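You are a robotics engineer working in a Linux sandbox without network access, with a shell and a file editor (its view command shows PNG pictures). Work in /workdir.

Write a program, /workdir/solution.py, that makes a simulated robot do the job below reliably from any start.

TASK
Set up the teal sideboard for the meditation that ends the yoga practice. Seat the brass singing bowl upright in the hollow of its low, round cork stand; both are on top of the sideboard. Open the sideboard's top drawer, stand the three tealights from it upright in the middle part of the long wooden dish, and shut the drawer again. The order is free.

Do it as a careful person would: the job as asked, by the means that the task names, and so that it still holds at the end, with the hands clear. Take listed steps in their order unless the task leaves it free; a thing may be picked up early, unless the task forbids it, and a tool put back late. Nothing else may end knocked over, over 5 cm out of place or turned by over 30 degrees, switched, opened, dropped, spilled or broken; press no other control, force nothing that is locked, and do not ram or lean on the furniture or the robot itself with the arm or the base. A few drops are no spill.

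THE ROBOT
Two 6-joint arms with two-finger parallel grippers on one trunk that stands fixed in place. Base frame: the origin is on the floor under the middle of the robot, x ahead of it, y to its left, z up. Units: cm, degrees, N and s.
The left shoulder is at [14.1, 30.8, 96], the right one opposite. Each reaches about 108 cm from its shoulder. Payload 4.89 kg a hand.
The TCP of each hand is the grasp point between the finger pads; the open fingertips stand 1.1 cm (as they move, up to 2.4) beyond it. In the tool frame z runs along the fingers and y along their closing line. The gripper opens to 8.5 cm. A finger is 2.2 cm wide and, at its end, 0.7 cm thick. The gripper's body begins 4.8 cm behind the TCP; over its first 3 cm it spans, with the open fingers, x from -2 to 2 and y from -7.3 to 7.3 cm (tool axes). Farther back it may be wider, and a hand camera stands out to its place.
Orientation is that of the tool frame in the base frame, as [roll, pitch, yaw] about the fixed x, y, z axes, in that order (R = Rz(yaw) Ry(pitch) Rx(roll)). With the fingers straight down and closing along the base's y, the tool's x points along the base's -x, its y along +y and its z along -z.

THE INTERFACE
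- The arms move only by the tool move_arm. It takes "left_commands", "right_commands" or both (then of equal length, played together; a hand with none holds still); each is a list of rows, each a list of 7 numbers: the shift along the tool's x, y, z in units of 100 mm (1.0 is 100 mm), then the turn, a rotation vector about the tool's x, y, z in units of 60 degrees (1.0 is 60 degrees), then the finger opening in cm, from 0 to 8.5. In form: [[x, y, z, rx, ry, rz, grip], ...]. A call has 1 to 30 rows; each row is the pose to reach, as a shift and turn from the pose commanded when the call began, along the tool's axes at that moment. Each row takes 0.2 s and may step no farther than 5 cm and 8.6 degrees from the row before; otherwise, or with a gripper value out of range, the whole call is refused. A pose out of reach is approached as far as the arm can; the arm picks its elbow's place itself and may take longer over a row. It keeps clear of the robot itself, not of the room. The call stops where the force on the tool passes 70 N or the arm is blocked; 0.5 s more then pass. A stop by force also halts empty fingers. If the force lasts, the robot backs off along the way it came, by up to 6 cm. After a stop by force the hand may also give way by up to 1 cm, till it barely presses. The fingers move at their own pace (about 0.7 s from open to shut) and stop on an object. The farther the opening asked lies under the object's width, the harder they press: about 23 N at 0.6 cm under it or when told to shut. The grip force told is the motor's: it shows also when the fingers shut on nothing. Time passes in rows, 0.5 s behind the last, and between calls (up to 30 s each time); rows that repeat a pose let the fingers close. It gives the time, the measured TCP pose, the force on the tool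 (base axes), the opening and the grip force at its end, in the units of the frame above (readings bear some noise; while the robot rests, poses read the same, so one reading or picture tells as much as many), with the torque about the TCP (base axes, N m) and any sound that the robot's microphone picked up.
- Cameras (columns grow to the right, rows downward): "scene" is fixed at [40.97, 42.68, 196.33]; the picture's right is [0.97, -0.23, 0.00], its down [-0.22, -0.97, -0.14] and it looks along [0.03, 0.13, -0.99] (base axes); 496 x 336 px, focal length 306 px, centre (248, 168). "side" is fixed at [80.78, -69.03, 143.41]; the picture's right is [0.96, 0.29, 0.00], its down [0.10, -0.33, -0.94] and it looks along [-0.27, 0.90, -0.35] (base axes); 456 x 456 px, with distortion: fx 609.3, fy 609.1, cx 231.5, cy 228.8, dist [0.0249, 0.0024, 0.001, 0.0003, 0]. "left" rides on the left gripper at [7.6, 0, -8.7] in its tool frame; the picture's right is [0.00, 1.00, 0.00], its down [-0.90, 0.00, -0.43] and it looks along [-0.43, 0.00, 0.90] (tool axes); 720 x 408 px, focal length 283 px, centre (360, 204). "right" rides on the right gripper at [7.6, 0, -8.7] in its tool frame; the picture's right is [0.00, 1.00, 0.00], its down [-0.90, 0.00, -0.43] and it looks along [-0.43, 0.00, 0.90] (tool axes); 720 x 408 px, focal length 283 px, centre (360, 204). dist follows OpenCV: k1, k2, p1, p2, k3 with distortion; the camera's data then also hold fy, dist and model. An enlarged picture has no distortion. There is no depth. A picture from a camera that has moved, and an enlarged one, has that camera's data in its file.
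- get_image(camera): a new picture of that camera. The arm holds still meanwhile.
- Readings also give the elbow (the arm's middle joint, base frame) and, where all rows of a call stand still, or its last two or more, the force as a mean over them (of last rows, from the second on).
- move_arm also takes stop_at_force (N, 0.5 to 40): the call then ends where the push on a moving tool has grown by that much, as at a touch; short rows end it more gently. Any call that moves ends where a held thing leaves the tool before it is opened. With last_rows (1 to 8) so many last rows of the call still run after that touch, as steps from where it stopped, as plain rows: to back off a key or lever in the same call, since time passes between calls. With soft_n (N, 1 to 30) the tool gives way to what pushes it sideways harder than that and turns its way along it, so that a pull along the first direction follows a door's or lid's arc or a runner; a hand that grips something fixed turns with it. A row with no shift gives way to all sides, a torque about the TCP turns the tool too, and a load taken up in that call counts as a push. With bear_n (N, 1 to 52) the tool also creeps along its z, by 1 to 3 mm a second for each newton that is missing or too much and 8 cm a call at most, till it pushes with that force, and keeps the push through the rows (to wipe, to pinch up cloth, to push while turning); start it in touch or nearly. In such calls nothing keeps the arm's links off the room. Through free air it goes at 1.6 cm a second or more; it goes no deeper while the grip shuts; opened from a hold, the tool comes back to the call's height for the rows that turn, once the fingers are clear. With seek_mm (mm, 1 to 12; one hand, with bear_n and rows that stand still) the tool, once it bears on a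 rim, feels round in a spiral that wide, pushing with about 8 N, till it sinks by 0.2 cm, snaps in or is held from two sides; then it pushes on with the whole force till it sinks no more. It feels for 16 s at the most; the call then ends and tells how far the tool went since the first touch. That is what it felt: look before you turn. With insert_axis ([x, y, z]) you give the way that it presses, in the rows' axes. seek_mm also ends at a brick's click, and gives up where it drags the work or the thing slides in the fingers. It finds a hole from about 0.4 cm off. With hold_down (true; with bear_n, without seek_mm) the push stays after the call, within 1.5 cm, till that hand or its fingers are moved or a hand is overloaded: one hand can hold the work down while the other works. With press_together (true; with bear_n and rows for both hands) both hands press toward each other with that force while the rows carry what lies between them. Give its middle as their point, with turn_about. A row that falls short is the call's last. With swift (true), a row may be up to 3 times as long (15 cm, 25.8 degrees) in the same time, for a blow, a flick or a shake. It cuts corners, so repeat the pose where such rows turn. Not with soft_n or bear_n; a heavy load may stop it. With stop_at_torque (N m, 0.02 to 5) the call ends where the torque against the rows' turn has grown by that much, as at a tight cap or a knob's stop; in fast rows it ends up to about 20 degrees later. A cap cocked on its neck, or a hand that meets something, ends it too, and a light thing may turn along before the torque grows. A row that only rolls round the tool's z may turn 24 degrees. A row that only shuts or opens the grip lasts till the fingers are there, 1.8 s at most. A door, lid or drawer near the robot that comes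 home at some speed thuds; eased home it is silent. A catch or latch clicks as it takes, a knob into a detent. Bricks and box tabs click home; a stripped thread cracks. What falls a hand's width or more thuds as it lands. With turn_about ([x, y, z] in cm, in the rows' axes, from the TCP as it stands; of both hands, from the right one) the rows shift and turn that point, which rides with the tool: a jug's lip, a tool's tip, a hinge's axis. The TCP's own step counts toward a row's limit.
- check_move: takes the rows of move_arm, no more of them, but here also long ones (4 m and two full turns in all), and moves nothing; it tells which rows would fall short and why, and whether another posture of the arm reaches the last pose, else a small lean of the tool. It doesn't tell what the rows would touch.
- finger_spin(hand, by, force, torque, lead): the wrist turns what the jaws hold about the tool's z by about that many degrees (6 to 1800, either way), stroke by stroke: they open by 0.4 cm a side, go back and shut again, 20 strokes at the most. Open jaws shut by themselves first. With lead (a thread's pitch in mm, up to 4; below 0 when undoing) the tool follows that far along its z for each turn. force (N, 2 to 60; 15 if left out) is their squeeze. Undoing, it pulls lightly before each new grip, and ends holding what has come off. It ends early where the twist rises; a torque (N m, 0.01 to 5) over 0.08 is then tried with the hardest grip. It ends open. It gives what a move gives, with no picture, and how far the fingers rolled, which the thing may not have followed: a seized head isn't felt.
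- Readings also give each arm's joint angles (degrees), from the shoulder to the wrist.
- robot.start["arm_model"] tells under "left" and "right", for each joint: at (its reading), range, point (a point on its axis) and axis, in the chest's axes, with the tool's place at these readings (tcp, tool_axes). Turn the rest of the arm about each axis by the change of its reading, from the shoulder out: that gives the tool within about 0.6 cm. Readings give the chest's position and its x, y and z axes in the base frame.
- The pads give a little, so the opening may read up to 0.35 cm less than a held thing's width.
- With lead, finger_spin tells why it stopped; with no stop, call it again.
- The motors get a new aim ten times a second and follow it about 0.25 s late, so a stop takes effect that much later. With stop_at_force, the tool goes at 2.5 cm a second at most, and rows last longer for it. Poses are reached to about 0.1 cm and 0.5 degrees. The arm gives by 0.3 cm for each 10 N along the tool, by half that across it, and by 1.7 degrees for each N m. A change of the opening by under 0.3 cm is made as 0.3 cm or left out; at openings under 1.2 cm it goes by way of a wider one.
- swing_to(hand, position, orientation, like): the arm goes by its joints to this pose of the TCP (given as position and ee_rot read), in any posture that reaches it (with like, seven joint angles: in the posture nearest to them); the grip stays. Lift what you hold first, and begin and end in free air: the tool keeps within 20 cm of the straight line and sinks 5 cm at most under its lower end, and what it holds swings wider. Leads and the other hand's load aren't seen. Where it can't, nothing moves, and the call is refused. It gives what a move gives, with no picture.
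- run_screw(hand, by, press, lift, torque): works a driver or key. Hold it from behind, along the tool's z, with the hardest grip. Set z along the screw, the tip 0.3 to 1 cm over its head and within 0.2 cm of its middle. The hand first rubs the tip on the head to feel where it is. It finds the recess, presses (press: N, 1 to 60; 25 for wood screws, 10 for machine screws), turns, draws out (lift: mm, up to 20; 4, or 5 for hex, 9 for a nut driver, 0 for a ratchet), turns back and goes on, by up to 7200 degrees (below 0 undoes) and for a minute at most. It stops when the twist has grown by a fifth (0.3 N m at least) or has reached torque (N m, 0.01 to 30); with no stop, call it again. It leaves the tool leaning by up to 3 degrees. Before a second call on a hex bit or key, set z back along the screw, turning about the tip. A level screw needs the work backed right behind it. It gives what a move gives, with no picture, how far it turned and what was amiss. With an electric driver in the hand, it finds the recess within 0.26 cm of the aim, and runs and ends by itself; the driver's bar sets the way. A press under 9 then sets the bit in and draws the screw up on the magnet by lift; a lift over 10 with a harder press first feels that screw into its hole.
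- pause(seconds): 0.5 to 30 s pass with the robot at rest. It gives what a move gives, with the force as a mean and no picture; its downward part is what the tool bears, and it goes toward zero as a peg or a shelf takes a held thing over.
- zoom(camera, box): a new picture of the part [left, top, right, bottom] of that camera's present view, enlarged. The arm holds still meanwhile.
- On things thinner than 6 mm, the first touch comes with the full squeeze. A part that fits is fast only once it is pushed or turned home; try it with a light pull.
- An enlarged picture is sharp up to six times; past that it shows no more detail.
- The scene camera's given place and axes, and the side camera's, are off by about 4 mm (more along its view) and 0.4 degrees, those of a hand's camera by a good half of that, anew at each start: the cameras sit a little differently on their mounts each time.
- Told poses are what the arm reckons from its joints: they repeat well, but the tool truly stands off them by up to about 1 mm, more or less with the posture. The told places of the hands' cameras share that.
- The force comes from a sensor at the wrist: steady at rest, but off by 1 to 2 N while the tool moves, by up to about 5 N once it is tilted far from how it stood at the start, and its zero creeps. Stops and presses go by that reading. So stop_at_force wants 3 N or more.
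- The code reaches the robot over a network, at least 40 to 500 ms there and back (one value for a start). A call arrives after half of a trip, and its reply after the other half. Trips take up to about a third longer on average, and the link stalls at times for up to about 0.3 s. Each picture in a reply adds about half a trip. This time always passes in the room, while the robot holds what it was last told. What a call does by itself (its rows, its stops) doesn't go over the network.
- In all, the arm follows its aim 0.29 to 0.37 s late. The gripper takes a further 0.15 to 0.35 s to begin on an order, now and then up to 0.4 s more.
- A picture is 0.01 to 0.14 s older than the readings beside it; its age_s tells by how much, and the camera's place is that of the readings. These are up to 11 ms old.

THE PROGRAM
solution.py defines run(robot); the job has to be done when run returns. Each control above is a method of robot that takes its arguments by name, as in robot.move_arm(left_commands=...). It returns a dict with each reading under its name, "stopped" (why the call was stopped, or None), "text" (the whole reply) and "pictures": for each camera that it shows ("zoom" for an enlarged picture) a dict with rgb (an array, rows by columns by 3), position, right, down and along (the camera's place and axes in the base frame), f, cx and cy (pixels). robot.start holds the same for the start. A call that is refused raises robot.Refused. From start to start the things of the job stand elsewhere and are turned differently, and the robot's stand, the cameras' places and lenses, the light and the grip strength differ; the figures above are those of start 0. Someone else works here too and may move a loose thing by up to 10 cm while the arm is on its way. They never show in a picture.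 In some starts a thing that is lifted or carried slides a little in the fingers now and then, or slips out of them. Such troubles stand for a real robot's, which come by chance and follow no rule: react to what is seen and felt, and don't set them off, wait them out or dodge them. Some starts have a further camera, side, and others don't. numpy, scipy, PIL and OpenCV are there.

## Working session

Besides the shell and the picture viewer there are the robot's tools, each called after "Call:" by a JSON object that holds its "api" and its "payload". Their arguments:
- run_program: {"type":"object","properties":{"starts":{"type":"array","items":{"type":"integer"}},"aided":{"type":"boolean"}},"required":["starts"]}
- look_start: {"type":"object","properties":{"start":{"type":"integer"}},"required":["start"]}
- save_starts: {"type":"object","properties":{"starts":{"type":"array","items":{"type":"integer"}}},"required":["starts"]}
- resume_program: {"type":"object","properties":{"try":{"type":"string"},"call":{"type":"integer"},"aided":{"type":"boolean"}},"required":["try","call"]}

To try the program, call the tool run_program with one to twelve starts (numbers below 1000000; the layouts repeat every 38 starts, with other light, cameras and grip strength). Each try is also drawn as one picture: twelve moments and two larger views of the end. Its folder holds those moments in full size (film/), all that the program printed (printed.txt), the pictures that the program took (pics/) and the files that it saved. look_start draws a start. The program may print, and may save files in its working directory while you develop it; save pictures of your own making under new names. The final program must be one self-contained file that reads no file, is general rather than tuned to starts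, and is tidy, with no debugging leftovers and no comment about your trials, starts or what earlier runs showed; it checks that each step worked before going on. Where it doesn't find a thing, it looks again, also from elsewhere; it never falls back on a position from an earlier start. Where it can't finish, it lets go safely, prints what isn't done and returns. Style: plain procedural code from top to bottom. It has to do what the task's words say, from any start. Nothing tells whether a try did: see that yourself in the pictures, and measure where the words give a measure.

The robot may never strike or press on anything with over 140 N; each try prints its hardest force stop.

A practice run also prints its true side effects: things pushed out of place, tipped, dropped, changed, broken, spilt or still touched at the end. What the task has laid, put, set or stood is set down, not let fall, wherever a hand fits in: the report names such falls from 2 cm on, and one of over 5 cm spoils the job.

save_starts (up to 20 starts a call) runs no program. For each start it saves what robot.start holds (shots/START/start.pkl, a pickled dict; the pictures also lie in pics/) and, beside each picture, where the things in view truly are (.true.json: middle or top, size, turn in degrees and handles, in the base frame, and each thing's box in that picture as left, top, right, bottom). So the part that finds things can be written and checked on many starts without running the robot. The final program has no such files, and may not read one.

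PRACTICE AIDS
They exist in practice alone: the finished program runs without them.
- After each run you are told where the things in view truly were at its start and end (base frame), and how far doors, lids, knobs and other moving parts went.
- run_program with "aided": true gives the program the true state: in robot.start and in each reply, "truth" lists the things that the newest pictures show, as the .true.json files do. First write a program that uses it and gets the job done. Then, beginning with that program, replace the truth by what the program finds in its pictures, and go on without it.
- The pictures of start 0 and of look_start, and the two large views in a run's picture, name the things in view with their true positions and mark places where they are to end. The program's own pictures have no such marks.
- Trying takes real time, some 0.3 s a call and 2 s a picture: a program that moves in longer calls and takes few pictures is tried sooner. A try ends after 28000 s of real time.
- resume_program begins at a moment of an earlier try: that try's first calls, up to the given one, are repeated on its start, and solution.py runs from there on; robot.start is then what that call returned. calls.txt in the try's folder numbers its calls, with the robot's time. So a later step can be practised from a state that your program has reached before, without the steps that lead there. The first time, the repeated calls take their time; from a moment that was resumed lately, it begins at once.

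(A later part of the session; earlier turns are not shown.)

```bash
cd /workdir; mkdir -p tools view; cat > tools/summ.py <<'E'
import pickle,json,glob,os,sys
import numpy as np
for s in sorted(int(x) for x in os.listdir('shots')):
    d=pickle.load(open(f'shots/{s}/start.pkl','rb'))
    T={}
    for f in glob.glob(f'shots/{s}/pics/*.true.json'):
        for t in json.load(open(f))['things']: T[t['name']]=t
    print('==',s,list(d['pictures']),'L',d['left_position'],d['left_ee_rot'],'R',d['right_position'],d['right_ee_rot'],'chest',d['chest position'],'scene',d['pictures']['scene']['position'],d['pictures']['scene']['along'],d['pictures']['scene']['f'],d['pictures']['scene']['rgb'].shape)
    for n,t in T.items():
        print('   ',n,{k:v for k,v in t.items() if k not in('name','box','moves','tilt')})
E
python3 tools/summ.py; python3 -c "import cv2,scipy,numpy;print(cv2.__version__,scipy.__version__,numpy.__version__)"; python3 -c "import matplotlib" ; python3 -c "import sklearn"; python3 -c "import torch"; which gcc g++ cc
```

```text
== 0 ['scene', 'right', 'left', 'side'] L [33.12, 45.21, 122.02] [-180.0, 0.0, -180.0] R [38.44, 5.14, 124.43] [180.0, 0.0, -179.9] chest [0.0, -0.01, 96.01] scene [ 40.97  42.68 196.33] [ 0.0308  0.133  -0.9906] 306.1 (336, 496, 3)
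    singing bowl {'centre': [44.5, 81.3, 94.7], 'size': [15.6, 15.2, 8.4], 'yaw': -45.0, 'foot_top_z': [90.5, 98.9]}
    bowl ring {'top': [67.7, 75.8, 91.3], 'size': [5.9, 5.9], 'yaw': 18.0}
    top drawer of the sideboard {'centre': [69.3, 48.2, 78.3], 'handles': [[59.5, 38.3, 80.0]], 'axis': [-0.71, -0.71, 0.0], 'now': 0.0, 'shut_open': [0.0, 24.0]}
    long dish {'top': [62.0, 55.7, 91.3], 'size': [17.4, 4.4], 'yaw': -45.0}
    long wooden dish {'centre': [62.0, 55.7, 93.0], 'size': [36.3, 9.1, 5.1], 'yaw': -45.0, 'foot_top_z': [90.5, 95.6]}
== 1 ['scene', 'right', 'left', 'side'] L [45.28, 14.08, 121.18] [180.0, -0.1, 179.9] R [41.91, -22.17, 127.28] [-180.0, -0.1, 179.9] chest [-0.0, 0.01, 96.0] scene [ 52.9    3.66 186.91] [ 0.0922  0.0498 -0.9945] 292.8 (336, 496, 3)
    singing bowl {'centre': [79.0, 26.0, 94.7], 'size': [15.6, 15.2, 8.4], 'yaw': -90.0, 'foot_top_z': [90.5, 98.9]}
    bowl ring {'top': [88.8, 8.2, 91.3], 'size': [5.9, 5.9], 'yaw': 111.0}
    top drawer of the sideboard {'centre': [73.1, -15.0, 78.3], 'handles': [[59.2, -15.0, 80.0]], 'axis': [-1.0, 0.0, 0.0], 'now': 0.0, 'shut_open': [0.0, 24.0]}
    long dish {'top': [73.2, -4.5, 91.3], 'size': [17.4, 4.4], 'yaw': -90.0}
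    lace runner {'centre': [64.8, -17.3, 90.5], 'corners': [[68.4, -71.5, 90.6], [68.8, 36.5, 90.6], [60.4, 36.9, 90.6], [59.9, -71.0, 90.6]], 'top_z': 90.6, 'own_corners': [[60.4, 36.9, 90.6], [59.9, -71.0, 90.6], [68.4, -71.5, 90.6], [68.8, 36.5, 90.6]], 'lies_open': 1.0}
    long wooden dish {'centre': [73.2, -4.5, 93.0], 'size': [36.3, 9.1, 5.1], 'yaw': -90.0, 'foot_top_z': [90.5, 95.6]}
== 2 ['scene', 'right', 'left', 'side'] L [44.84, 15.63, 122.75] [179.9, -0.1, -180.0] R [51.32, -22.52, 117.6] [180.0, 0.0, -180.0] chest [0.01, -0.01, 95.99] scene [ 57.96  38.25 178.66] [ 0.2039 -0.3426 -0.9171] 443.0 (336, 496, 3)
    singing bowl {'centre': [88.0, 32.3, 94.7], 'size': [15.6, 15.2, 8.4], 'yaw': -2.0, 'foot_top_z': [90.5, 98.9]}
    bowl ring {'top': [96.3, 12.1, 91.3], 'size': [5.9, 5.9], 'yaw': -115.0}
    top drawer of the sideboard {'centre': [78.1, -10.0, 78.3], 'handles': [[64.2, -10.0, 80.0]], 'axis': [-1.0, 0.0, 0.0], 'now': 0.0, 'shut_open': [0.0, 24.0]}
    long dish {'top': [78.2, 0.5, 91.3], 'size': [17.4, 4.4], 'yaw': -90.0}
    round white shell {'centre': [77.0, -34.8, 99.9], 'size': [6.9, 5.7, 6.4], 'yaw': -165.0, 'foot_top_z': [96.7, 103.1]}
    lace runner {'centre': [69.8, -12.3, 90.5], 'corners': [[73.4, -66.5, 90.6], [73.8, 41.5, 90.6], [65.4, 41.9, 90.6], [64.9, -66.0, 90.6]], 'top_z': 90.6, 'own_corners': [[65.4, 41.9, 90.6], [64.9, -66.0, 90.6], [73.4, -66.5, 90.6], [73.8, 41.5, 90.6]], 'lies_open': 1.0}
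    candle glass {'centre': [81.2, -24.2, 98.0], 'size': [10.8, 10.3, 15.1], 'yaw': -90.0, 'foot_top_z': [90.5, 105.6]}
    pale blue candle {'centre': [81.2, -24.2, 96.6], 'size': [6.6, 6.6, 10.3], 'yaw': -90.0, 'foot_top_z': [91.5, 101.8]}
    small wooden plinth {'centre': [77.5, -34.2, 93.6], 'size': [7.0, 5.0, 6.2], 'yaw': -100.0, 'foot_top_z': [90.5, 96.7]}
    long wooden dish {'centre': [78.2, 0.5, 93.0], 'size': [36.3, 9.1, 5.1], 'yaw': -90.0, 'foot_top_z': [90.5, 95.6]}
== 3 ['scene', 'right', 'left', 'side'] L [51.97, 20.95, 121.41] [-180.0, 0.0, 180.0] R [44.41, -16.62, 121.72] [180.0, 0.1, -180.0] chest [-0.01, 0.02, 95.99] scene [ 51.01   0.33 184.81] [ 0.1816  0.093  -0.979 ] 263.3 (336, 496, 3)
    singing bowl {'centre': [92.4, 30.1, 94.7], 'size': [15.6, 15.2, 8.4], 'yaw': -11.0, 'foot_top_z': [90.5, 98.9]}
    bowl ring {'top': [94.1, 9.4, 91.3], 'size': [5.9, 5.9], 'yaw': 61.0}
    top drawer of the sideboard {'centre': [78.1, -10.0, 78.3], 'handles': [[64.2, -10.0, 80.0]], 'axis': [-1.0, 0.0, 0.0], 'now': 0.0, 'shut_open': [0.0, 24.0]}
    long dish {'top': [78.2, 0.5, 91.3], 'size': [17.4, 4.4], 'yaw': -90.0}
    lace runner {'centre': [69.8, -12.3, 90.5], 'corners': [[73.4, -66.5, 90.6], [73.8, 41.5, 90.6], [65.4, 42.0, 90.6], [64.9, -66.0, 90.6]], 'top_z': 90.6, 'own_corners': [[65.4, 42.0, 90.6], [64.9, -66.0, 90.6], [73.4, -66.5, 90.6], [73.8, 41.5, 90.6]], 'lies_open': 1.0}
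    round white shell {'centre': [77.0, -34.8, 99.9], 'size': [6.9, 5.7, 6.4], 'yaw': -165.0, 'foot_top_z': [96.7, 103.1]}
    long wooden dish {'centre': [78.2, 0.5, 93.0], 'size': [36.3, 9.1, 5.1], 'yaw': -90.0, 'foot_top_z': [90.5, 95.6]}
== 4 ['scene', 'right', 'left', 'side'] L [48.7, 27.77, 125.56] [180.0, 0.0, 179.9] R [53.54, -16.72, 117.78] [-180.0, 0.0, -180.0] chest [-0.01, -0.01, 95.98] scene [ 52.49  11.84 185.21] [ 0.1603  0.0088 -0.987 ] 295.4 (336, 496, 3)
    singing bowl {'centre': [91.4, 31.0, 94.7], 'size': [15.6, 15.2, 8.4], 'yaw': 98.0, 'foot_top_z': [90.5, 98.9]}
    bowl ring {'top': [93.2, 11.4, 91.3], 'size': [5.9, 5.9], 'yaw': 155.0}
    top drawer of the sideboard {'centre': [78.1, -10.0, 78.3], 'handles': [[64.2, -10.0, 80.0]], 'axis': [-1.0, 0.0, 0.0], 'now': 0.0, 'shut_open': [0.0, 24.0]}
    long dish {'top': [78.2, 0.5, 91.3], 'size': [17.4, 4.4], 'yaw': -90.0}
    lace runner {'centre': [69.8, -12.3, 90.5], 'corners': [[73.4, -66.5, 90.6], [73.8, 41.5, 90.6], [65.4, 41.9, 90.6], [64.9, -66.0, 90.6]], 'top_z': 90.6, 'own_corners': [[65.4, 41.9, 90.6], [64.9, -66.0, 90.6], [73.4, -66.5, 90.6], [73.8, 41.5, 90.6]], 'lies_open': 1.0}
    round white shell {'centre': [77.0, -34.8, 99.9], 'size': [6.9, 5.7, 6.4], 'yaw': -165.0, 'foot_top_z': [96.7, 103.1]}
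    candle glass {'centre': [81.2, -24.2, 98.0], 'size': [10.8, 10.3, 15.1], 'yaw': -90.0, 'foot_top_z': [90.5, 105.6]}
    pale blue candle {'centre': [81.2, -24.2, 96.6], 'size': [6.6, 6.6, 10.3], 'yaw': -90.0, 'foot_top_z': [91.5, 101.8]}
    small wooden plinth {'centre': [77.5, -34.2, 93.6], 'size': [7.0, 5.0, 6.2], 'yaw': -100.0, 'foot_top_z': [90.5, 96.7]}
    long wooden dish {'centre': [78.2, 0.5, 93.0], 'size': [36.3, 9.1, 5.1], 'yaw': -90.0, 'foot_top_z': [90.5, 95.6]}
== 5 ['scene', 'right', 'left', 'side'] L [50.62, 24.05, 119.31] [-180.0, 0.0, -180.0] R [58.32, -26.15, 117.07] [180.0, 0.1, -179.9] chest [0.01, 0.02, 96.0] scene [ 59.84  15.29 186.49] [ 0.1258 -0.0446 -0.9911] 365.6 (336, 496, 3)
    singing bowl {'centre': [91.8, 31.2, 94.7], 'size': [15.6, 15.2, 8.4], 'yaw': 177.0, 'foot_top_z': [90.5, 98.9]}
    bowl ring {'top': [93.1, 12.0, 91.3], 'size': [5.9, 5.9], 'yaw': -132.0}
    top drawer of the sideboard {'centre': [78.1, -10.0, 78.3], 'handles': [[64.2, -10.0, 80.0]], 'axis': [-1.0, 0.0, 0.0], 'now': 0.0, 'shut_open': [0.0, 24.0]}
    long dish {'top': [78.2, 0.5, 91.3], 'size': [17.4, 4.4], 'yaw': -90.0}
    round white shell {'centre': [77.0, -34.8, 99.9], 'size': [6.9, 5.7, 6.4], 'yaw': -165.0, 'foot_top_z': [96.7, 103.1]}
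    candle glass {'centre': [81.2, -24.2, 98.0], 'size': [10.8, 10.3, 15.1], 'yaw': -90.0, 'foot_top_z': [90.5, 105.6]}
    pale blue candle {'centre': [81.2, -24.2, 96.6], 'size': [6.6, 6.6, 10.3], 'yaw': -90.0, 'foot_top_z': [91.5, 101.8]}
    small wooden plinth {'centre': [77.5, -34.2, 93.6], 'size': [7.0, 5.0, 6.2], 'yaw': -100.0, 'foot_top_z': [90.5, 96.7]}
    lace runner {'centre': [69.8, -12.3, 90.5], 'corners': [[73.4, -66.5, 90.6], [73.8, 41.5, 90.6], [65.4, 41.9, 90.6], [64.9, -66.0, 90.6]], 'top_z': 90.6, 'own_corners': [[65.4, 41.9, 90.6], [64.9, -66.0, 90.6], [73.4, -66.5, 90.6], [73.8, 41.5, 90.6]], 'lies_open': 1.0}
    sailboat picture in the dark frame {'centre': [93.5, -42.0, 107.8], 'size': [42.0, 15.3, 34.5], 'yaw': -97.0, 'foot_top_z': [90.5, 125.0]}
    white conch shell {'centre': [77.7, -55.3, 96.8], 'size': [11.9, 10.0, 12.6], 'yaw': -145.0, 'foot_top_z': [90.4, 103.2]}
    long wooden dish {'centre': [78.2, 0.5, 93.0], 'size': [36.3, 9.1, 5.1], 'yaw': -90.0, 'foot_top_z': [90.5, 95.6]}
    ink flower tile {'centre': [81.6, 49.5, 98.7], 'size': [12.5, 6.4, 16.4], 'yaw': -122.0, 'foot_top_z': [90.5, 106.9]}
== 6 ['scene', 'right', 'left', 'side'] L [43.83, 17.99, 124.72] [-179.9, 0.0, 180.0] R [45.06, -14.81, 121.52] [-180.0, 0.1, 180.0] chest [-0.02, 0.0, 95.98] scene [ 55.98  10.96 184.66] [ 0.1245 -0.0518 -0.9909] 354.6 (336, 496, 3)
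    singing bowl {'centre': [87.1, 29.6, 94.7], 'size': [15.6, 15.2, 8.4], 'yaw': 103.0, 'foot_top_z': [90.5, 98.9]}
    bowl ring {'top': [89.2, 6.0, 91.3], 'size': [5.9, 5.9], 'yaw': 40.0}
    top drawer of the sideboard {'centre': [73.1, -10.0, 78.3], 'handles': [[59.2, -10.0, 80.0]], 'axis': [-1.0, 0.0, 0.0], 'now': 0.0, 'shut_open': [0.0, 24.0]}
    long dish {'top': [73.2, 0.5, 91.3], 'size': [17.4, 4.4], 'yaw': -90.0}
    lace runner {'centre': [64.8, -12.3, 90.5], 'corners': [[68.4, -66.5, 90.6], [68.8, 41.5, 90.6], [60.4, 42.0, 90.6], [59.9, -66.0, 90.6]], 'top_z': 90.6, 'own_corners': [[60.4, 42.0, 90.6], [59.9, -66.0, 90.6], [68.4, -66.5, 90.6], [68.8, 41.5, 90.6]], 'lies_open': 1.0}
    round white shell {'centre': [72.0, -34.8, 99.9], 'size': [6.9, 5.7, 6.4], 'yaw': -165.0, 'foot_top_z': [96.7, 103.1]}
    candle glass {'centre': [76.2, -24.2, 98.0], 'size': [10.8, 10.3, 15.1], 'yaw': -90.0, 'foot_top_z': [90.5, 105.6]}
    pale blue candle {'centre': [76.2, -24.2, 96.6], 'size': [6.6, 6.6, 10.3], 'yaw': -90.0, 'foot_top_z': [91.5, 101.8]}
    long wooden dish {'centre': [73.2, 0.5, 93.0], 'size': [36.3, 9.1, 5.1], 'yaw': -90.0, 'foot_top_z': [90.5, 95.6]}
    small wooden plinth {'centre': [72.5, -34.2, 93.6], 'size': [7.0, 5.0, 6.2], 'yaw': -100.0, 'foot_top_z': [90.5, 96.7]}
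== 7 ['scene', 'right', 'left', 'side'] L [45.09, 14.64, 123.09] [180.0, 0.0, -180.0] R [41.78, -22.32, 125.13] [179.9, -0.1, 179.9] chest [-0.01, 0.01, 96.01] scene [ 57.76  10.24 188.37] [ 0.0319 -0.0519 -0.9981] 374.4 (336, 496, 3)
    singing bowl {'centre': [79.0, 26.0, 94.7], 'size': [15.6, 15.2, 8.4], 'yaw': -90.0, 'foot_top_z': [90.5, 98.9]}
    bowl ring {'top': [87.5, 7.9, 91.3], 'size': [5.9, 5.9], 'yaw': 34.0}
    top drawer of the sideboard {'centre': [73.1, -15.0, 78.3], 'handles': [[59.2, -15.0, 80.0]], 'axis': [-1.0, 0.0, 0.0], 'now': 0.0, 'shut_open': [0.0, 24.0]}
    long dish {'top': [73.2, -4.5, 91.3], 'size': [17.4, 4.4], 'yaw': -90.0}
    lace runner {'centre': [64.8, -17.3, 90.5], 'corners': [[68.4, -71.5, 90.6], [68.8, 36.5, 90.6], [60.4, 36.9, 90.6], [59.9, -71.0, 90.6]], 'top_z': 90.6, 'own_corners': [[60.4, 36.9, 90.6], [59.9, -71.0, 90.6], [68.4, -71.5, 90.6], [68.8, 36.5, 90.6]], 'lies_open': 1.0}
    round white shell {'centre': [72.0, -39.8, 99.9], 'size': [6.9, 5.7, 6.4], 'yaw': -165.0, 'foot_top_z': [96.7, 103.1]}
== 8 ['scene', 'right', 'left', 'side'] L [43.97, 17.76, 124.86] [-180.0, 0.0, 180.0] R [43.9, -17.97, 122.38] [180.0, 0.1, 180.0] chest [-0.01, -0.0, 96.01] scene [ 60.67 -31.06 215.52] [-5.000e-04  3.122e-01 -9.500e-01] 461.6 (336, 496, 3)
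    singing bowl {'centre': [80.8, 25.8, 94.7], 'size': [15.6, 15.2, 8.4], 'yaw': -175.0, 'foot_top_z': [90.5, 98.9]}
    bowl ring {'top': [89.5, 7.2, 91.3], 'size': [5.9, 5.9], 'yaw': -39.0}
    top drawer of the sideboard {'centre': [73.1, -15.0, 78.3], 'handles': [[59.2, -15.0, 80.0]], 'axis': [-1.0, 0.0, 0.0], 'now': 0.0, 'shut_open': [0.0, 24.0]}
    long dish {'top': [73.2, -4.5, 91.3], 'size': [17.4, 4.4], 'yaw': -90.0}
    lace runner {'centre': [64.8, -17.3, 90.5], 'corners': [[68.4, -71.5, 90.6], [68.8, 36.5, 90.6], [60.4, 37.0, 90.6], [59.9, -71.0, 90.6]], 'top_z': 90.6, 'own_corners': [[60.4, 37.0, 90.6], [59.9, -71.0, 90.6], [68.4, -71.5, 90.6], [68.8, 36.5, 90.6]], 'lies_open': 1.0}
    round white shell {'centre': [72.0, -39.8, 99.9], 'size': [6.9, 5.7, 6.4], 'yaw': -165.0, 'foot_top_z': [96.7, 103.1]}
    candle glass {'centre': [76.2, -29.2, 98.0], 'size': [10.8, 10.3, 15.1], 'yaw': -90.0, 'foot_top_z': [90.5, 105.6]}
    pale blue candle {'centre': [76.2, -29.2, 96.6], 'size': [6.6, 6.6, 10.3], 'yaw': -90.0, 'foot_top_z': [91.5, 101.8]}
    long wooden dish {'centre': [73.2, -4.5, 93.0], 'size': [36.3, 9.1, 5.1], 'yaw': -90.0, 'foot_top_z': [90.5, 95.6]}
== 9 ['scene', 'right', 'left', 'side'] L [37.34, 60.54, 126.1] [-180.0, 0.0, 180.0] R [49.16, -26.92, 123.12] [180.0, 0.0, 180.0] chest [0.01, 0.01, 96.02] scene [ 58.2  -13.26 197.67] [ 0.1017  0.1921 -0.9761] 351.9 (336, 496, 3)
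    singing bowl {'centre': [89.1, 27.1, 94.7], 'size': [15.6, 15.2, 8.4], 'yaw': 12.0, 'foot_top_z': [90.5, 98.9]}
    bowl ring {'top': [90.9, -0.6, 91.3], 'size': [5.9, 5.9], 'yaw': 102.0}
    top drawer of the sideboard {'centre': [73.1, -15.0, 78.3], 'handles': [[59.2, -15.0, 80.0]], 'axis': [-1.0, 0.0, 0.0], 'now': 0.0, 'shut_open': [0.0, 24.0]}
    long dish {'top': [73.2, -4.5, 91.3], 'size': [17.4, 4.4], 'yaw': -90.0}
    round white shell {'centre': [72.0, -39.8, 99.9], 'size': [6.9, 5.7, 6.4], 'yaw': -165.0, 'foot_top_z': [96.7, 103.1]}
    lace runner {'centre': [64.8, -17.3, 90.5], 'corners': [[68.4, -71.5, 90.6], [68.8, 36.5, 90.6], [60.4, 36.9, 90.6], [59.9, -71.0, 90.6]], 'top_z': 90.6, 'own_corners': [[60.4, 36.9, 90.6], [59.9, -71.0, 90.6], [68.4, -71.5, 90.6], [68.8, 36.5, 90.6]], 'lies_open': 1.0}
    candle glass {'centre': [76.2, -29.2, 98.0], 'size': [10.8, 10.3, 15.1], 'yaw': -90.0, 'foot_top_z': [90.5, 105.6]}
    pale blue candle {'centre': [76.2, -29.2, 96.6], 'size': [6.6, 6.6, 10.3], 'yaw': -90.0, 'foot_top_z': [91.5, 101.8]}
    small wooden plinth {'centre': [72.5, -39.2, 93.6], 'size': [7.0, 5.0, 6.2], 'yaw': -100.0, 'foot_top_z': [90.5, 96.7]}
    sailboat picture in the dark frame {'centre': [88.5, -47.0, 107.8], 'size': [42.0, 15.3, 34.5], 'yaw': -97.0, 'foot_top_z': [90.5, 125.0]}
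    long wooden dish {'centre': [73.2, -4.5, 93.0], 'size': [36.3, 9.1, 5.1], 'yaw': -90.0, 'foot_top_z': [90.5, 95.6]}
== 10 ['scene', 'right', 'left', 'side'] L [37.89, 60.92, 121.21] [179.9, -0.1, 179.9] R [59.02, -27.91, 117.0] [-179.9, 0.0, 179.7] chest [0.02, -0.0, 96.0] scene [ 52.87  19.62 201.16] [ 0.0902  0.0638 -0.9939] 253.2 (336, 496, 3)
    singing bowl {'centre': [98.6, 26.8, 94.7], 'size': [15.6, 15.2, 8.4], 'yaw': -81.0, 'foot_top_z': [90.5, 98.9]}
    bowl ring {'top': [98.1, 7.0, 91.3], 'size': [5.9, 5.9], 'yaw': 3.0}
    top drawer of the sideboard {'centre': [83.1, -15.0, 78.3], 'handles': [[69.2, -15.0, 80.0]], 'axis': [-1.0, 0.0, 0.0], 'now': 0.0, 'shut_open': [0.0, 24.0]}
    long dish {'top': [83.2, -4.5, 91.3], 'size': [17.4, 4.4], 'yaw': -90.0}
    round white shell {'centre': [82.0, -39.8, 99.9], 'size': [6.9, 5.7, 6.4], 'yaw': -165.0, 'foot_top_z': [96.7, 103.1]}
    lace runner {'centre': [74.8, -17.3, 90.5], 'corners': [[78.4, -71.5, 90.6], [78.8, 36.5, 90.6], [70.4, 36.9, 90.6], [69.9, -71.0, 90.6]], 'top_z': 90.6, 'own_corners': [[70.4, 36.9, 90.6], [69.9, -71.0, 90.6], [78.4, -71.5, 90.6], [78.8, 36.5, 90.6]], 'lies_open': 1.0}
    candle glass {'centre': [86.2, -29.2, 98.0], 'size': [10.8, 10.3, 15.1], 'yaw': -90.0, 'foot_top_z': [90.5, 105.6]}
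    pale blue candle {'centre': [86.2, -29.2, 96.6], 'size': [6.6, 6.6, 10.3], 'yaw': -90.0, 'foot_top_z': [91.5, 101.8]}
    small wooden plinth {'centre': [82.5, -39.2, 93.6], 'size': [7.0, 5.0, 6.2], 'yaw': -100.0, 'foot_top_z': [90.5, 96.7]}
    long wooden dish {'centre': [83.2, -4.5, 93.0], 'size': [36.3, 9.1, 5.1], 'yaw': -90.0, 'foot_top_z': [90.5, 95.6]}
    sailboat picture in the dark frame {'centre': [98.5, -47.0, 107.8], 'size': [42.0, 15.3, 34.5], 'yaw': -97.0, 'foot_top_z': [90.5, 125.0]}
== 11 ['scene', 'right', 'left', 'side'] L [51.03, 23.18, 121.35] [180.0, 0.0, 180.0] R [53.39, -27.07, 118.13] [180.0, -0.1, -180.0] chest [-0.0, -0.01, 96.01] scene [ 54.05  -3.4  183.  ] [ 0.1715  0.0708 -0.9826] 257.1 (336, 496, 3)
    singing bowl {'centre': [80.4, 25.9, 94.7], 'size': [15.6, 15.2, 8.4], 'yaw': -76.0, 'foot_top_z': [90.5, 98.9]}
    bowl ring {'top': [87.0, -2.4, 91.3], 'size': [5.9, 5.9], 'yaw': -115.0}
    top drawer of the sideboard {'centre': [73.1, -15.0, 78.3], 'handles': [[59.2, -15.0, 80.0]], 'axis': [-1.0, 0.0, 0.0], 'now': 0.0, 'shut_open': [0.0, 24.0]}
    long dish {'top': [73.2, -4.5, 91.3], 'size': [17.4, 4.4], 'yaw': -90.0}
    round white shell {'centre': [72.0, -39.8, 99.9], 'size': [6.9, 5.7, 6.4], 'yaw': -165.0, 'foot_top_z': [96.7, 103.1]}
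    lace runner {'centre': [64.8, -17.3, 90.5], 'corners': [[68.4, -71.5, 90.6], [68.8, 36.5, 90.6], [60.4, 36.9, 90.6], [59.9, -71.0, 90.6]], 'top_z': 90.6, 'own_corners': [[60.4, 36.9, 90.6], [59.9, -71.0, 90.6], [68.4, -71.5, 90.6], [68.8, 36.5, 90.6]], 'lies_open': 1.0}
    candle glass {'centre': [76.2, -29.2, 98.0], 'size': [10.8, 10.3, 15.1], 'yaw': -90.0, 'foot_top_z': [90.5, 105.6]}
    pale blue candle {'centre': [76.2, -29.2, 96.6], 'size': [6.6, 6.6, 10.3], 'yaw': -90.0, 'foot_top_z': [91.5, 101.8]}
    small wooden plinth {'centre': [72.5, -39.2, 93.6], 'size': [7.0, 5.0, 6.2], 'yaw': -100.0, 'foot_top_z': [90.5, 96.7]}
    long wooden dish {'centre': [73.2, -4.5, 93.0], 'size': [36.3, 9.1, 5.1], 'yaw': -90.0, 'foot_top_z': [90.5, 95.6]}
    sailboat picture in the dark frame {'centre': [88.5, -47.0, 107.8], 'size': [42.0, 15.3, 34.5], 'yaw': -97.0, 'foot_top_z': [90.5, 125.0]}
    ink flower tile {'centre': [76.6, 44.5, 98.7], 'size': [12.5, 6.4, 16.4], 'yaw': -122.0, 'foot_top_z': [90.5, 106.9]}
    cork lid {'centre': [87.5, 46.0, 126.6], 'size': [10.6, 10.6, 5.7], 'yaw': -90.0, 'foot_top_z': [123.8, 129.5]}
    white conch shell {'centre': [72.7, -60.3, 96.8], 'size': [11.9, 10.0, 12.6], 'yaw': -145.0, 'foot_top_z': [90.4, 103.2]}
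    blue speckled glass ball {'centre': [87.5, 46.0, 133.9], 'size': [10.1, 10.1, 9.7], 'yaw': -90.0, 'foot_top_z': [129.0, 138.7]}
== 12 ['scene', 'right', 'left', 'side'] L [51.54, 22.0, 117.46] [-180.0, 0.0, -180.0] R [43.0, -19.88, 125.8] [-180.0, -0.1, 180.0] chest [-0.01, 0.0, 96.01] scene [ 67.28  30.47 187.3 ] [ 0.0536 -0.3195 -0.9461] 421.6 (336, 496, 3)
    singing bowl {'centre': [98.8, 22.5, 94.7], 'size': [15.6, 15.2, 8.4], 'yaw': 17.0, 'foot_top_z': [90.5, 98.9]}
    bowl ring {'top': [96.5, 3.0, 91.3], 'size': [5.9, 5.9], 'yaw': -90.0}
    top drawer of the sideboard {'centre': [83.1, -15.0, 78.3], 'handles': [[69.2, -15.0, 80.0]], 'axis': [-1.0, 0.0, 0.0], 'now': 0.0, 'shut_open': [0.0, 24.0]}
    long dish {'top': [83.2, -4.5, 91.3], 'size': [17.4, 4.4], 'yaw': -90.0}
== 13 ['scene', 'right', 'left', 'side'] L [40.0, 57.85, 117.01] [180.0, 0.0, 180.0] R [49.32, -26.67, 117.25] [180.0, 0.0, -180.0] chest [0.0, -0.0, 96.02] scene [ 48.23  -2.12 195.35] [ 0.1039  0.0166 -0.9945] 289.7 (336, 496, 3)
    singing bowl {'centre': [89.0, 20.7, 94.7], 'size': [15.6, 15.2, 8.4], 'yaw': 165.0, 'foot_top_z': [90.5, 98.9]}
    bowl ring {'top': [89.8, 1.1, 91.3], 'size': [5.9, 5.9], 'yaw': -10.0}
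    top drawer of the sideboard {'centre': [73.1, -20.0, 78.3], 'handles': [[59.2, -20.0, 80.0]], 'axis': [-1.0, 0.0, 0.0], 'now': 0.0, 'shut_open': [0.0, 24.0]}
    long dish {'top': [69.7, -6.4, 91.4], 'size': [17.4, 4.4], 'yaw': -86.0}
    lace runner {'centre': [64.8, -22.3, 90.5], 'corners': [[68.4, -76.5, 90.6], [68.8, 31.5, 90.6], [60.4, 32.0, 90.6], [59.9, -76.0, 90.6]], 'top_z': 90.6, 'own_corners': [[60.4, 32.0, 90.6], [59.9, -76.0, 90.6], [68.4, -76.5, 90.6], [68.8, 31.5, 90.6]], 'lies_open': 1.0}
    round white shell {'centre': [72.0, -44.8, 99.9], 'size': [6.9, 5.7, 6.4], 'yaw': -165.0, 'foot_top_z': [96.7, 103.1]}
    candle glass {'centre': [76.2, -34.2, 98.0], 'size': [10.8, 10.3, 15.1], 'yaw': -90.0, 'foot_top_z': [90.5, 105.6]}
    pale blue candle {'centre': [76.2, -34.2, 96.6], 'size': [6.6, 6.6, 10.3], 'yaw': -90.0, 'foot_top_z': [91.5, 101.8]}
    small wooden plinth {'centre': [72.5, -44.2, 93.6], 'size': [7.0, 5.0, 6.2], 'yaw': -100.0, 'foot_top_z': [90.5, 96.7]}
    long wooden dish {'centre': [69.7, -6.4, 93.1], 'size': [36.3, 9.1, 5.1], 'yaw': -86.0, 'foot_top_z': [90.4, 95.7]}
    ink flower tile {'centre': [76.6, 39.5, 98.7], 'size': [12.5, 6.4, 16.4], 'yaw': -122.0, 'foot_top_z': [90.5, 106.9]}
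== 14 ['scene', 'right', 'left', 'side'] L [48.68, 27.93, 119.36] [180.0, -0.1, 179.9] R [51.63, -21.74, 116.79] [-180.0, 0.0, 180.0] chest [-0.01, -0.01, 96.0] scene [ 63.5    1.79 185.71] [-0.0056  0.1481 -0.989 ] 450.9 (336, 496, 3)
    singing bowl {'centre': [84.7, 31.4, 94.7], 'size': [15.6, 15.2, 8.4], 'yaw': -83.0, 'foot_top_z': [90.5, 98.9]}
    bowl ring {'top': [90.5, 13.2, 91.3], 'size': [5.9, 5.9], 'yaw': -119.0}
    top drawer of the sideboard {'centre': [73.1, -10.0, 78.3], 'handles': [[59.2, -10.0, 80.0]], 'axis': [-1.0, 0.0, 0.0], 'now': 0.0, 'shut_open': [0.0, 24.0]}
    long dish {'top': [73.2, 0.5, 91.3], 'size': [17.4, 4.4], 'yaw': -90.0}
    round white shell {'centre': [72.0, -34.8, 99.9], 'size': [6.9, 5.7, 6.4], 'yaw': -165.0, 'foot_top_z': [96.7, 103.1]}
    lace runner {'centre': [64.8, -12.3, 90.5], 'corners': [[68.4, -66.5, 90.6], [68.8, 41.5, 90.6], [60.4, 41.9, 90.6], [59.9, -66.0, 90.6]], 'top_z': 90.6, 'own_corners': [[60.4, 41.9, 90.6], [59.9, -66.0, 90.6], [68.4, -66.5, 90.6], [68.8, 41.5, 90.6]], 'lies_open': 1.0}
    candle glass {'centre': [76.2, -24.2, 98.0], 'size': [10.8, 10.3, 15.1], 'yaw': -90.0, 'foot_top_z': [90.5, 105.6]}
    pale blue candle {'centre': [76.2, -24.2, 96.6], 'size': [6.6, 6.6, 10.3], 'yaw': -90.0, 'foot_top_z': [91.5, 101.8]}
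    small wooden plinth {'centre': [72.5, -34.2, 93.6], 'size': [7.0, 5.0, 6.2], 'yaw': -100.0, 'foot_top_z': [90.5, 96.7]}
    long wooden dish {'centre': [73.2, 0.5, 93.0], 'size': [36.3, 9.1, 5.1], 'yaw': -90.0, 'foot_top_z': [90.5, 95.6]}
    sailboat picture in the dark frame {'centre': [88.5, -42.0, 107.8], 'size': [42.0, 15.3, 34.5], 'yaw': -97.0, 'foot_top_z': [90.5, 125.0]}
    ink flower tile {'centre': [76.6, 49.5, 98.7], 'size': [12.5, 6.4, 16.4], 'yaw': -122.0, 'foot_top_z': [90.5, 106.9]}
    white conch shell {'centre': [72.7, -55.3, 96.8], 'size': [11.9, 10.0, 12.6], 'yaw': -145.0, 'foot_top_z': [90.4, 103.2]}
== 15 ['scene', 'right', 'left', 'side'] L [46.0, 11.54, 121.45] [180.0, 0.0, 180.0] R [46.64, -31.12, 125.57] [180.0, 0.0, 179.8] chest [0.02, -0.0, 95.99] scene [ 39.95   4.89 184.76] [ 0.3159 -0.0483 -0.9476] 320.6 (336, 496, 3)
    singing bowl {'centre': [84.0, 21.0, 94.7], 'size': [15.6, 15.2, 8.4], 'yaw': -90.0, 'foot_top_z': [90.5, 98.9]}
    bowl ring {'top': [93.1, 2.5, 91.3], 'size': [5.9, 5.9], 'yaw': -27.0}
    top drawer of the sideboard {'centre': [78.1, -20.0, 78.3], 'handles': [[64.2, -20.0, 80.0]], 'axis': [-1.0, 0.0, 0.0], 'now': 0.0, 'shut_open': [0.0, 24.0]}
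    long dish {'top': [78.2, -9.5, 91.3], 'size': [17.4, 4.4], 'yaw': -90.0}
    round white shell {'centre': [77.0, -44.8, 99.9], 'size': [6.9, 5.7, 6.4], 'yaw': -165.0, 'foot_top_z': [96.7, 103.1]}
    lace runner {'centre': [69.8, -22.3, 90.5], 'corners': [[73.4, -76.5, 90.6], [73.8, 31.5, 90.6], [65.4, 32.0, 90.6], [64.9, -76.0, 90.6]], 'top_z': 90.6, 'own_corners': [[65.4, 32.0, 90.6], [64.9, -76.0, 90.6], [73.4, -76.5, 90.6], [73.8, 31.5, 90.6]], 'lies_open': 1.0}
== 16 ['scene', 'right', 'left', 'side'] L [53.51, 30.77, 121.01] [-180.0, 0.0, 180.0] R [42.94, -20.08, 125.34] [180.0, 0.0, -180.0] chest [-0.0, 0.02, 96.02] scene [ 28.67   6.83 182.1 ] [ 0.3667  0.0796 -0.9269] 279.1 (336, 496, 3)
    singing bowl {'centre': [86.6, 31.4, 94.7], 'size': [15.6, 15.2, 8.4], 'yaw': 82.0, 'foot_top_z': [90.5, 98.9]}
    bowl ring {'top': [90.8, 14.2, 91.3], 'size': [5.9, 5.9], 'yaw': -10.0}
    top drawer of the sideboard {'centre': [73.1, -10.0, 78.3], 'handles': [[59.2, -10.0, 80.0]], 'axis': [-1.0, 0.0, 0.0], 'now': 0.0, 'shut_open': [0.0, 24.0]}
    long dish {'top': [73.2, 0.5, 91.3], 'size': [17.4, 4.4], 'yaw': -90.0}
    ink flower tile {'centre': [76.6, 49.5, 98.7], 'size': [12.5, 6.4, 16.4], 'yaw': -122.0, 'foot_top_z': [90.5, 106.9]}
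    cork lid {'centre': [87.5, 51.0, 126.6], 'size': [10.6, 10.6, 5.7], 'yaw': -90.0, 'foot_top_z': [123.8, 129.5]}
    blue speckled glass ball {'centre': [87.5, 51.0, 133.9], 'size': [10.1, 10.1, 9.7], 'yaw': -90.0, 'foot_top_z': [129.0, 138.7]}
    lace runner {'centre': [64.8, -12.3, 90.5], 'corners': [[68.4, -66.5, 90.6], [68.8, 41.5, 90.6], [60.4, 41.9, 90.6], [59.9, -66.0, 90.6]], 'top_z': 90.6, 'own_corners': [[60.4, 41.9, 90.6], [59.9, -66.0, 90.6], [68.4, -66.5, 90.6], [68.8, 41.5, 90.6]], 'lies_open': 1.0}
    round white shell {'centre': [72.0, -34.8, 99.9], 'size': [6.9, 5.7, 6.4], 'yaw': -165.0, 'foot_top_z': [96.7, 103.1]}
    tall glass jar {'centre': [87.5, 51.0, 107.7], 'size': [12.2, 11.6, 34.5], 'yaw': -90.0, 'foot_top_z': [90.5, 125.0]}
    candle glass {'centre': [76.2, -24.2, 98.0], 'size': [10.8, 10.3, 15.1], 'yaw': -90.0, 'foot_top_z': [90.5, 105.6]}
    pale blue candle {'centre': [76.2, -24.2, 96.6], 'size': [6.6, 6.6, 10.3], 'yaw': -90.0, 'foot_top_z': [91.5, 101.8]}
== 17 ['scene', 'right', 'left', 'side'] L [43.86, 18.11, 125.21] [-179.9, 0.0, -179.9] R [43.23, -19.4, 122.99] [180.0, 0.0, -180.0] chest [-0.01, 0.0, 95.99] scene [ 67.88  -8.39 188.56] [ 0.0298  0.2401 -0.9703] 423.6 (336, 496, 3)
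    singing bowl {'centre': [87.7, 30.8, 94.7], 'size': [15.6, 15.2, 8.4], 'yaw': -90.0, 'foot_top_z': [90.5, 98.9]}
    bowl ring {'top': [99.4, 15.4, 91.3], 'size': [5.9, 5.9], 'yaw': -88.0}
    top drawer of the sideboard {'centre': [83.1, -10.0, 78.3], 'handles': [[69.2, -10.0, 80.0]], 'axis': [-1.0, 0.0, 0.0], 'now': 0.0, 'shut_open': [0.0, 24.0]}
    long dish {'top': [83.2, 0.5, 91.3], 'size': [17.4, 4.4], 'yaw': -90.0}
== 18 ['scene', 'right', 'left', 'side'] L [38.82, 60.21, 122.94] [179.9, 0.0, -180.0] R [43.9, -17.92, 125.63] [-180.0, 0.0, -180.0] chest [-0.01, -0.0, 96.02] scene [ 57.29  -7.27 198.47] [ 0.176   0.1409 -0.9743] 392.7 (336, 496, 3)
    singing bowl {'centre': [92.4, 24.9, 94.7], 'size': [15.6, 15.2, 8.4], 'yaw': -174.0, 'foot_top_z': [90.5, 98.9]}
    bowl ring {'top': [98.3, 7.4, 91.3], 'size': [5.9, 5.9], 'yaw': -176.0}
    top drawer of the sideboard {'centre': [83.1, -15.0, 78.3], 'handles': [[69.2, -15.0, 80.0]], 'axis': [-1.0, 0.0, 0.0], 'now': 0.0, 'shut_open': [0.0, 24.0]}
    long dish {'top': [85.0, -7.6, 91.4], 'size': [17.4, 4.4], 'yaw': -1.0}
== 19 ['scene', 'right', 'left', 'side'] L [36.97, 62.17, 121.46] [-180.0, 0.0, 179.9] R [52.86, -18.66, 118.41] [-180.0, 0.0, 180.0] chest [0.0, 0.02, 96.01] scene [ 44.61  16.2  197.02] [ 0.228  -0.1022 -0.9683] 352.7 (336, 496, 3)
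    singing bowl {'centre': [92.0, 29.3, 94.7], 'size': [15.6, 15.2, 8.4], 'yaw': -6.0, 'foot_top_z': [90.5, 98.9]}
    bowl ring {'top': [96.4, 5.8, 91.3], 'size': [5.9, 5.9], 'yaw': -137.0}
    top drawer of the sideboard {'centre': [78.1, -10.0, 78.3], 'handles': [[64.2, -10.0, 80.0]], 'axis': [-1.0, 0.0, 0.0], 'now': 0.0, 'shut_open': [0.0, 24.0]}
    long dish {'top': [78.2, 0.5, 91.3], 'size': [17.4, 4.4], 'yaw': -90.0}
    lace runner {'centre': [69.8, -12.3, 90.5], 'corners': [[73.4, -66.5, 90.6], [73.8, 41.5, 90.6], [65.4, 41.9, 90.6], [64.9, -66.0, 90.6]], 'top_z': 90.6, 'own_corners': [[65.4, 41.9, 90.6], [64.9, -66.0, 90.6], [73.4, -66.5, 90.6], [73.8, 41.5, 90.6]], 'lies_open': 1.0}
    round white shell {'centre': [77.0, -34.8, 99.9], 'size': [6.9, 5.7, 6.4], 'yaw': -165.0, 'foot_top_z': [96.7, 103.1]}
    candle glass {'centre': [81.2, -24.2, 98.0], 'size': [10.8, 10.3, 15.1], 'yaw': -90.0, 'foot_top_z': [90.5, 105.6]}
    pale blue candle {'centre': [81.2, -24.2, 96.6], 'size': [6.6, 6.6, 10.3], 'yaw': -90.0, 'foot_top_z': [91.5, 101.8]}
    small wooden plinth {'centre': [77.5, -34.2, 93.6], 'size': [7.0, 5.0, 6.2], 'yaw': -100.0, 'foot_top_z': [90.5, 96.7]}
    long wooden dish {'centre': [78.2, 0.5, 93.0], 'size': [36.3, 9.1, 5.1], 'yaw': -90.0, 'foot_top_z': [90.5, 95.6]}
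4.12.0 1.16.1 2.3.5Traceback (most recent call last):
  File "<string>", line 1, in <module>
    import matplotlib
ModuleNotFoundError: No module named 'matplotlib'
Traceback (most recent call last):
  File "<string>", line 1, in <module>
    import sklearn
ModuleNotFoundError: No module named 'sklearn'
Traceback (most recent call last):
  File "<string>", line 1, in <module>
    import torch
ModuleNotFoundError: No module named 'torch'
which: no gcc in (/usr/local/sbin:/usr/local/bin:/usr/sbin:/usr/bin:/sbin:/bin)
which: no g++ in (/usr/local/sbin:/usr/local/bin:/usr/sbin:/usr/bin:/sbin:/bin)
which: no cc in (/usr/local/sbin:/usr/local/bin:/usr/sbin:/usr/bin:/sbin:/bin)
```

Call:
{"api": "save_starts", "payload": {"starts": [20,21,22,23,24,25,26,27,28,29,30,31,32,33,34,35,36,37]}}

```text
shots/20: start.pkl, pics/000_scene.true.json, pics/000_right.true.json, pics/000_left.true.json, pics/000_side.true.json
shots/21: start.pkl, pics/000_scene.true.json, pics/000_right.true.json, pics/000_left.true.json, pics/000_side.true.json
shots/22: start.pkl, pics/000_scene.true.json, pics/000_right.true.json, pics/000_left.true.json, pics/000_side.true.json
shots/23: start.pkl, pics/000_scene.true.json, pics/000_right.true.json, pics/000_left.true.json, pics/000_side.true.json
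shots/24: start.pkl, pics/000_scene.true.json, pics/000_right.true.json, pics/000_left.true.json, pics/000_side.true.json
shots/25: start.pkl, pics/000_scene.true.json, pics/000_right.true.json, pics/000_left.true.json, pics/000_side.true.json
shots/26: start.pkl, pics/000_scene.true.json, pics/000_right.true.json, pics/000_left.true.json, pics/000_side.true.json
shots/27: start.pkl, pics/000_scene.true.json, pics/000_right.true.json, pics/000_left.true.json, pics/000_side.true.json
shots/28: start.pkl, pics/000_scene.true.json, pics/000_right.true.json, pics/000_left.true.json, pics/000_side.true.json
shots/29: start.pkl, pics/000_scene.true.json, pics/000_right.true.json, pics/000_left.true.json, pics/000_side.true.json
shots/30: start.pkl, pics/000_scene.true.json, pics/000_right.true.json, pics/000_left.true.json, pics/000_side.true.json
shots/31: start.pkl, pics/000_scene.true.json, pics/000_right.true.json, pics/000_left.true.json, pics/000_side.true.json
shots/32: start.pkl, pics/000_scene.true.json, pics/000_right.true.json, pics/000_left.true.json, pics/000_side.true.json
shots/33: start.pkl, pics/000_scene.true.json, pics/000_right.true.json, pics/000_left.true.json, pics/000_side.true.json
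shots/34: start.pkl, pics/000_scene.true.json, pics/000_right.true.json, pics/000_left.true.json, pics/000_side.true.json
shots/35: start.pkl, pics/000_scene.true.json, pics/000_right.true.json, pics/000_left.true.json, pics/000_side.true.json
shots/36: start.pkl, pics/000_scene.true.json, pics/000_right.true.json, pics/000_left.true.json, pics/000_side.true.json
shots/37: start.pkl, pics/000_scene.true.json, pics/000_right.true.json, pics/000_left.true.json, pics/000_side.true.json
```

```bash
cd /workdir; cat > tools/summ.py <<'E'
import pickle,json,glob,os,sys
import numpy as np
for s in sorted(int(x) for x in os.listdir('shots')):
    d=pickle.load(open(f'shots/{s}/start.pkl','rb'))
    T={}
    for f in glob.glob(f'shots/{s}/pics/*.true.json'):
        for t in json.load(open(f))['things']: T[t['name']]=t
    dr=T['top drawer of the sideboard']; h=np.array(dr['handles'][0]); ax=-np.array(dr['axis']); ax/=np.linalg.norm(ax); ay=np.array([-ax[1],ax[0],0])
    loc=lambda p:np.round([(np.array(p)-h)@ax,(np.array(p)-h)@ay],1).tolist()
    a=np.degrees(np.arctan2(ax[1],ax[0]))
    print(s,len(d['pictures']),'knob',h[:2],round(a),'bowl',loc(T['singing bowl']['centre']),'ring',loc(T['bowl ring']['top']),'dish',loc(T['long dish']['top']),round(T['long dish']['yaw']-a),'L',np.round(d['left_position']),'R',np.round(d['right_position']))
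E
python3 tools/summ.py
cat > tools/mont.py <<'E'
import sys,cv2,numpy as np
out,cols,scale=sys.argv[1],int(sys.argv[2]),float(sys.argv[3])
ims=[]
for f in sys.argv[4:]:
    im=cv2.imread(f)
    if im is None: continue
    im=cv2.resize(im,None,fx=scale,fy=scale,interpolation=cv2.INTER_AREA if scale<1 else cv2.INTER_CUBIC)
    cv2.putText(im,f[-28:],(3,12),0,0.4,(0,255,255),1)
    ims.append(im)
H=max(i.shape[0] for i in ims);W=max(i.shape[1] for i in ims)
rows=(len(ims)+cols-1)//cols
M=np.zeros((rows*H,cols*W,3),np.uint8)
for k,i in enumerate(ims): M[k//cols*H:k//cols*H+i.shape[0],k%cols*W:k%cols*W+i.shape[1]]=i
cv2.imwrite(out,M)
E
python3 tools/mont.py view/m.png 4 1 $(for i in $(seq 0 15); do echo shots/$i/pics/000_scene.png; done)
```

```text
0 4 knob [59.5 38.3] 45 bowl [19.8, 41.0] ring [32.3, 20.7] dish [14.1, 10.5] -90 L [ 33.  45. 122.] R [ 38.   5. 124.]
1 4 knob [ 59.2 -15. ] 0 bowl [19.8, 41.0] ring [29.6, 23.2] dish [14.0, 10.5] -90 L [ 45.  14. 121.] R [ 42. -22. 127.]
2 4 knob [ 64.2 -10. ] 0 bowl [23.8, 42.3] ring [32.1, 22.1] dish [14.0, 10.5] -90 L [ 45.  16. 123.] R [ 51. -23. 118.]
3 4 knob [ 64.2 -10. ] 0 bowl [28.2, 40.1] ring [29.9, 19.4] dish [14.0, 10.5] -90 L [ 52.  21. 121.] R [ 44. -17. 122.]
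4 4 knob [ 64.2 -10. ] 0 bowl [27.2, 41.0] ring [29.0, 21.4] dish [14.0, 10.5] -90 L [ 49.  28. 126.] R [ 54. -17. 118.]
5 4 knob [ 64.2 -10. ] 0 bowl [27.6, 41.2] ring [28.9, 22.0] dish [14.0, 10.5] -90 L [ 51.  24. 119.] R [ 58. -26. 117.]
6 4 knob [ 59.2 -10. ] 0 bowl [27.9, 39.6] ring [30.0, 16.0] dish [14.0, 10.5] -90 L [ 44.  18. 125.] R [ 45. -15. 122.]
7 4 knob [ 59.2 -15. ] 0 bowl [19.8, 41.0] ring [28.3, 22.9] dish [14.0, 10.5] -90 L [ 45.  15. 123.] R [ 42. -22. 125.]
8 4 knob [ 59.2 -15. ] 0 bowl [21.6, 40.8] ring [30.3, 22.2] dish [14.0, 10.5] -90 L [ 44.  18. 125.] R [ 44. -18. 122.]
9 4 knob [ 59.2 -15. ] 0 bowl [29.9, 42.1] ring [31.7, 14.4] dish [14.0, 10.5] -90 L [ 37.  61. 126.] R [ 49. -27. 123.]
10 4 knob [ 69.2 -15. ] 0 bowl [29.4, 41.8] ring [28.9, 22.0] dish [14.0, 10.5] -90 L [ 38.  61. 121.] R [ 59. -28. 117.]
11 4 knob [ 59.2 -15. ] 0 bowl [21.2, 40.9] ring [27.8, 12.6] dish [14.0, 10.5] -90 L [ 51.  23. 121.] R [ 53. -27. 118.]
12 4 knob [ 69.2 -15. ] 0 bowl [29.6, 37.5] ring [27.3, 18.0] dish [14.0, 10.5] -90 L [ 52.  22. 117.] R [ 43. -20. 126.]
13 4 knob [ 59.2 -20. ] 0 bowl [29.8, 40.7] ring [30.6, 21.1] dish [10.5, 13.6] -86 L [ 40.  58. 117.] R [ 49. -27. 117.]
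14 4 knob [ 59.2 -10. ] 0 bowl [25.5, 41.4] ring [31.3, 23.2] dish [14.0, 10.5] -90 L [ 49.  28. 119.] R [ 52. -22. 117.]
15 4 knob [ 64.2 -20. ] 0 bowl [19.8, 41.0] ring [28.9, 22.5] dish [14.0, 10.5] -90 L [ 46.  12. 121.] R [ 47. -31. 126.]
16 4 knob [ 59.2 -10. ] 0 bowl [27.4, 41.4] ring [31.6, 24.2] dish [14.0, 10.5] -90 L [ 54.  31. 121.] R [ 43. -20. 125.]
17 4 knob [ 69.2 -10. ] 0 bowl [18.5, 40.8] ring [30.2, 25.4] dish [14.0, 10.5] -90 L [ 44.  18. 125.] R [ 43. -19. 123.]
18 4 knob [ 69.2 -15. ] 0 bowl [23.2, 39.9] ring [29.1, 22.4] dish [15.8, 7.4] -1 L [ 39.  60. 123.] R [ 44. -18. 126.]
19 4 knob [ 64.2 -10. ] 0 bowl [27.8, 39.3] ring [32.2, 15.8] dish [14.0, 10.5] -90 L [ 37.  62. 121.] R [ 53. -19. 118.]
20 4 knob [ 64.2 -15. ] 0 bowl [28.1, 42.7] ring [29.4, 13.9] dish [14.0, 10.5] -90 L [ 37.  61. 127.] R [ 52. -21. 120.]
21 4 knob [ 64.2 -15. ] 0 bowl [25.6, 42.8] ring [31.1, 19.0] dish [12.4, 14.5] 90 L [ 52.  21. 118.] R [ 36. -15. 127.]
22 4 knob [ 59.2 -15. ] 0 bowl [21.4, 39.7] ring [29.4, 19.5] dish [14.0, 10.5] -90 L [ 46.  13. 120.] R [ 42. -23. 127.]
23 4 knob [ 64.2 -10. ] 0 bowl [19.8, 41.0] ring [28.9, 20.7] dish [14.0, 10.5] -90 L [ 50.  26. 124.] R [ 45. -14. 122.]
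24 4 knob [ 59.2 -10. ] 0 bowl [30.7, 37.5] ring [28.1, 12.8] dish [14.0, 10.5] -90 L [ 43.  20. 126.] R [ 51. -23. 123.]
25 4 knob [ 59.2 -15. ] 0 bowl [21.2, 39.1] ring [27.3, 18.0] dish [14.0, 10.5] -90 L [ 45.  16. 124.] R [ 52. -22. 120.]
26 4 knob [ 59.2 -20. ] 0 bowl [28.8, 40.9] ring [28.7, 19.5] dish [14.0, 10.5] -90 L [ 41.  57. 119.] R [ 50. -26. 120.]
27 4 knob [ 64.2 -15. ] 0 bowl [29.8, 39.1] ring [31.0, 22.3] dish [14.0, 10.5] -90 L [ 37.  61. 126.] R [ 48. -29. 126.]
28 4 knob [ 64.2 -20. ] 0 bowl [19.8, 41.0] ring [30.4, 20.9] dish [12.3, 13.6] 90 L [ 39.  58. 119.] R [ 48. -29. 119.]
29 4 knob [ 59.2 -10. ] 0 bowl [19.8, 41.0] ring [30.0, 21.7] dish [14.0, 10.5] -90 L [ 49.  26. 124.] R [ 53. -17. 117.]
30 4 knob [ 69.2 -10. ] 0 bowl [25.1, 43.1] ring [30.4, 21.6] dish [14.0, 10.5] -90 L [ 50.  26. 124.] R [ 52. -20. 121.]
31 4 knob [59.5 38.3] 45 bowl [19.8, 41.0] ring [30.2, 23.0] dish [14.0, 10.5] -90 L [ 16.  80. 121.] R [ 39.   4. 119.]
32 4 knob [ 64.2 -20. ] 0 bowl [21.1, 41.8] ring [32.1, 22.7] dish [14.0, 10.5] -90 L [ 45.  15. 122.] R [ 41. -23. 126.]
33 4 knob [ 64.2 -10. ] 0 bowl [28.4, 40.2] ring [27.3, 18.0] dish [11.0, 12.8] 95 L [ 45.  15. 123.] R [ 53. -20. 118.]
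34 4 knob [ 69.2 -20. ] 0 bowl [24.0, 42.5] ring [31.3, 23.2] dish [14.0, 10.5] -90 L [ 53.  18. 119.] R [ 48. -28. 124.]
35 4 knob [ 64.2 -10. ] 0 bowl [19.8, 41.0] ring [27.2, 25.4] dish [16.8, 8.7] -11 L [ 51.  24. 118.] R [ 44. -17. 123.]
36 4 knob [ 59.2 -20. ] 0 bowl [23.1, 42.2] ring [30.5, 21.8] dish [14.0, 10.5] -90 L [ 54.  17. 119.] R [ 42. -22. 126.]
37 4 knob [ 64.2 -10. ] 0 bowl [29.0, 36.0] ring [29.8, 17.2] dish [14.0, 10.5] -90 L [ 51.  24. 121.] R [ 37. -12. 127.]
```

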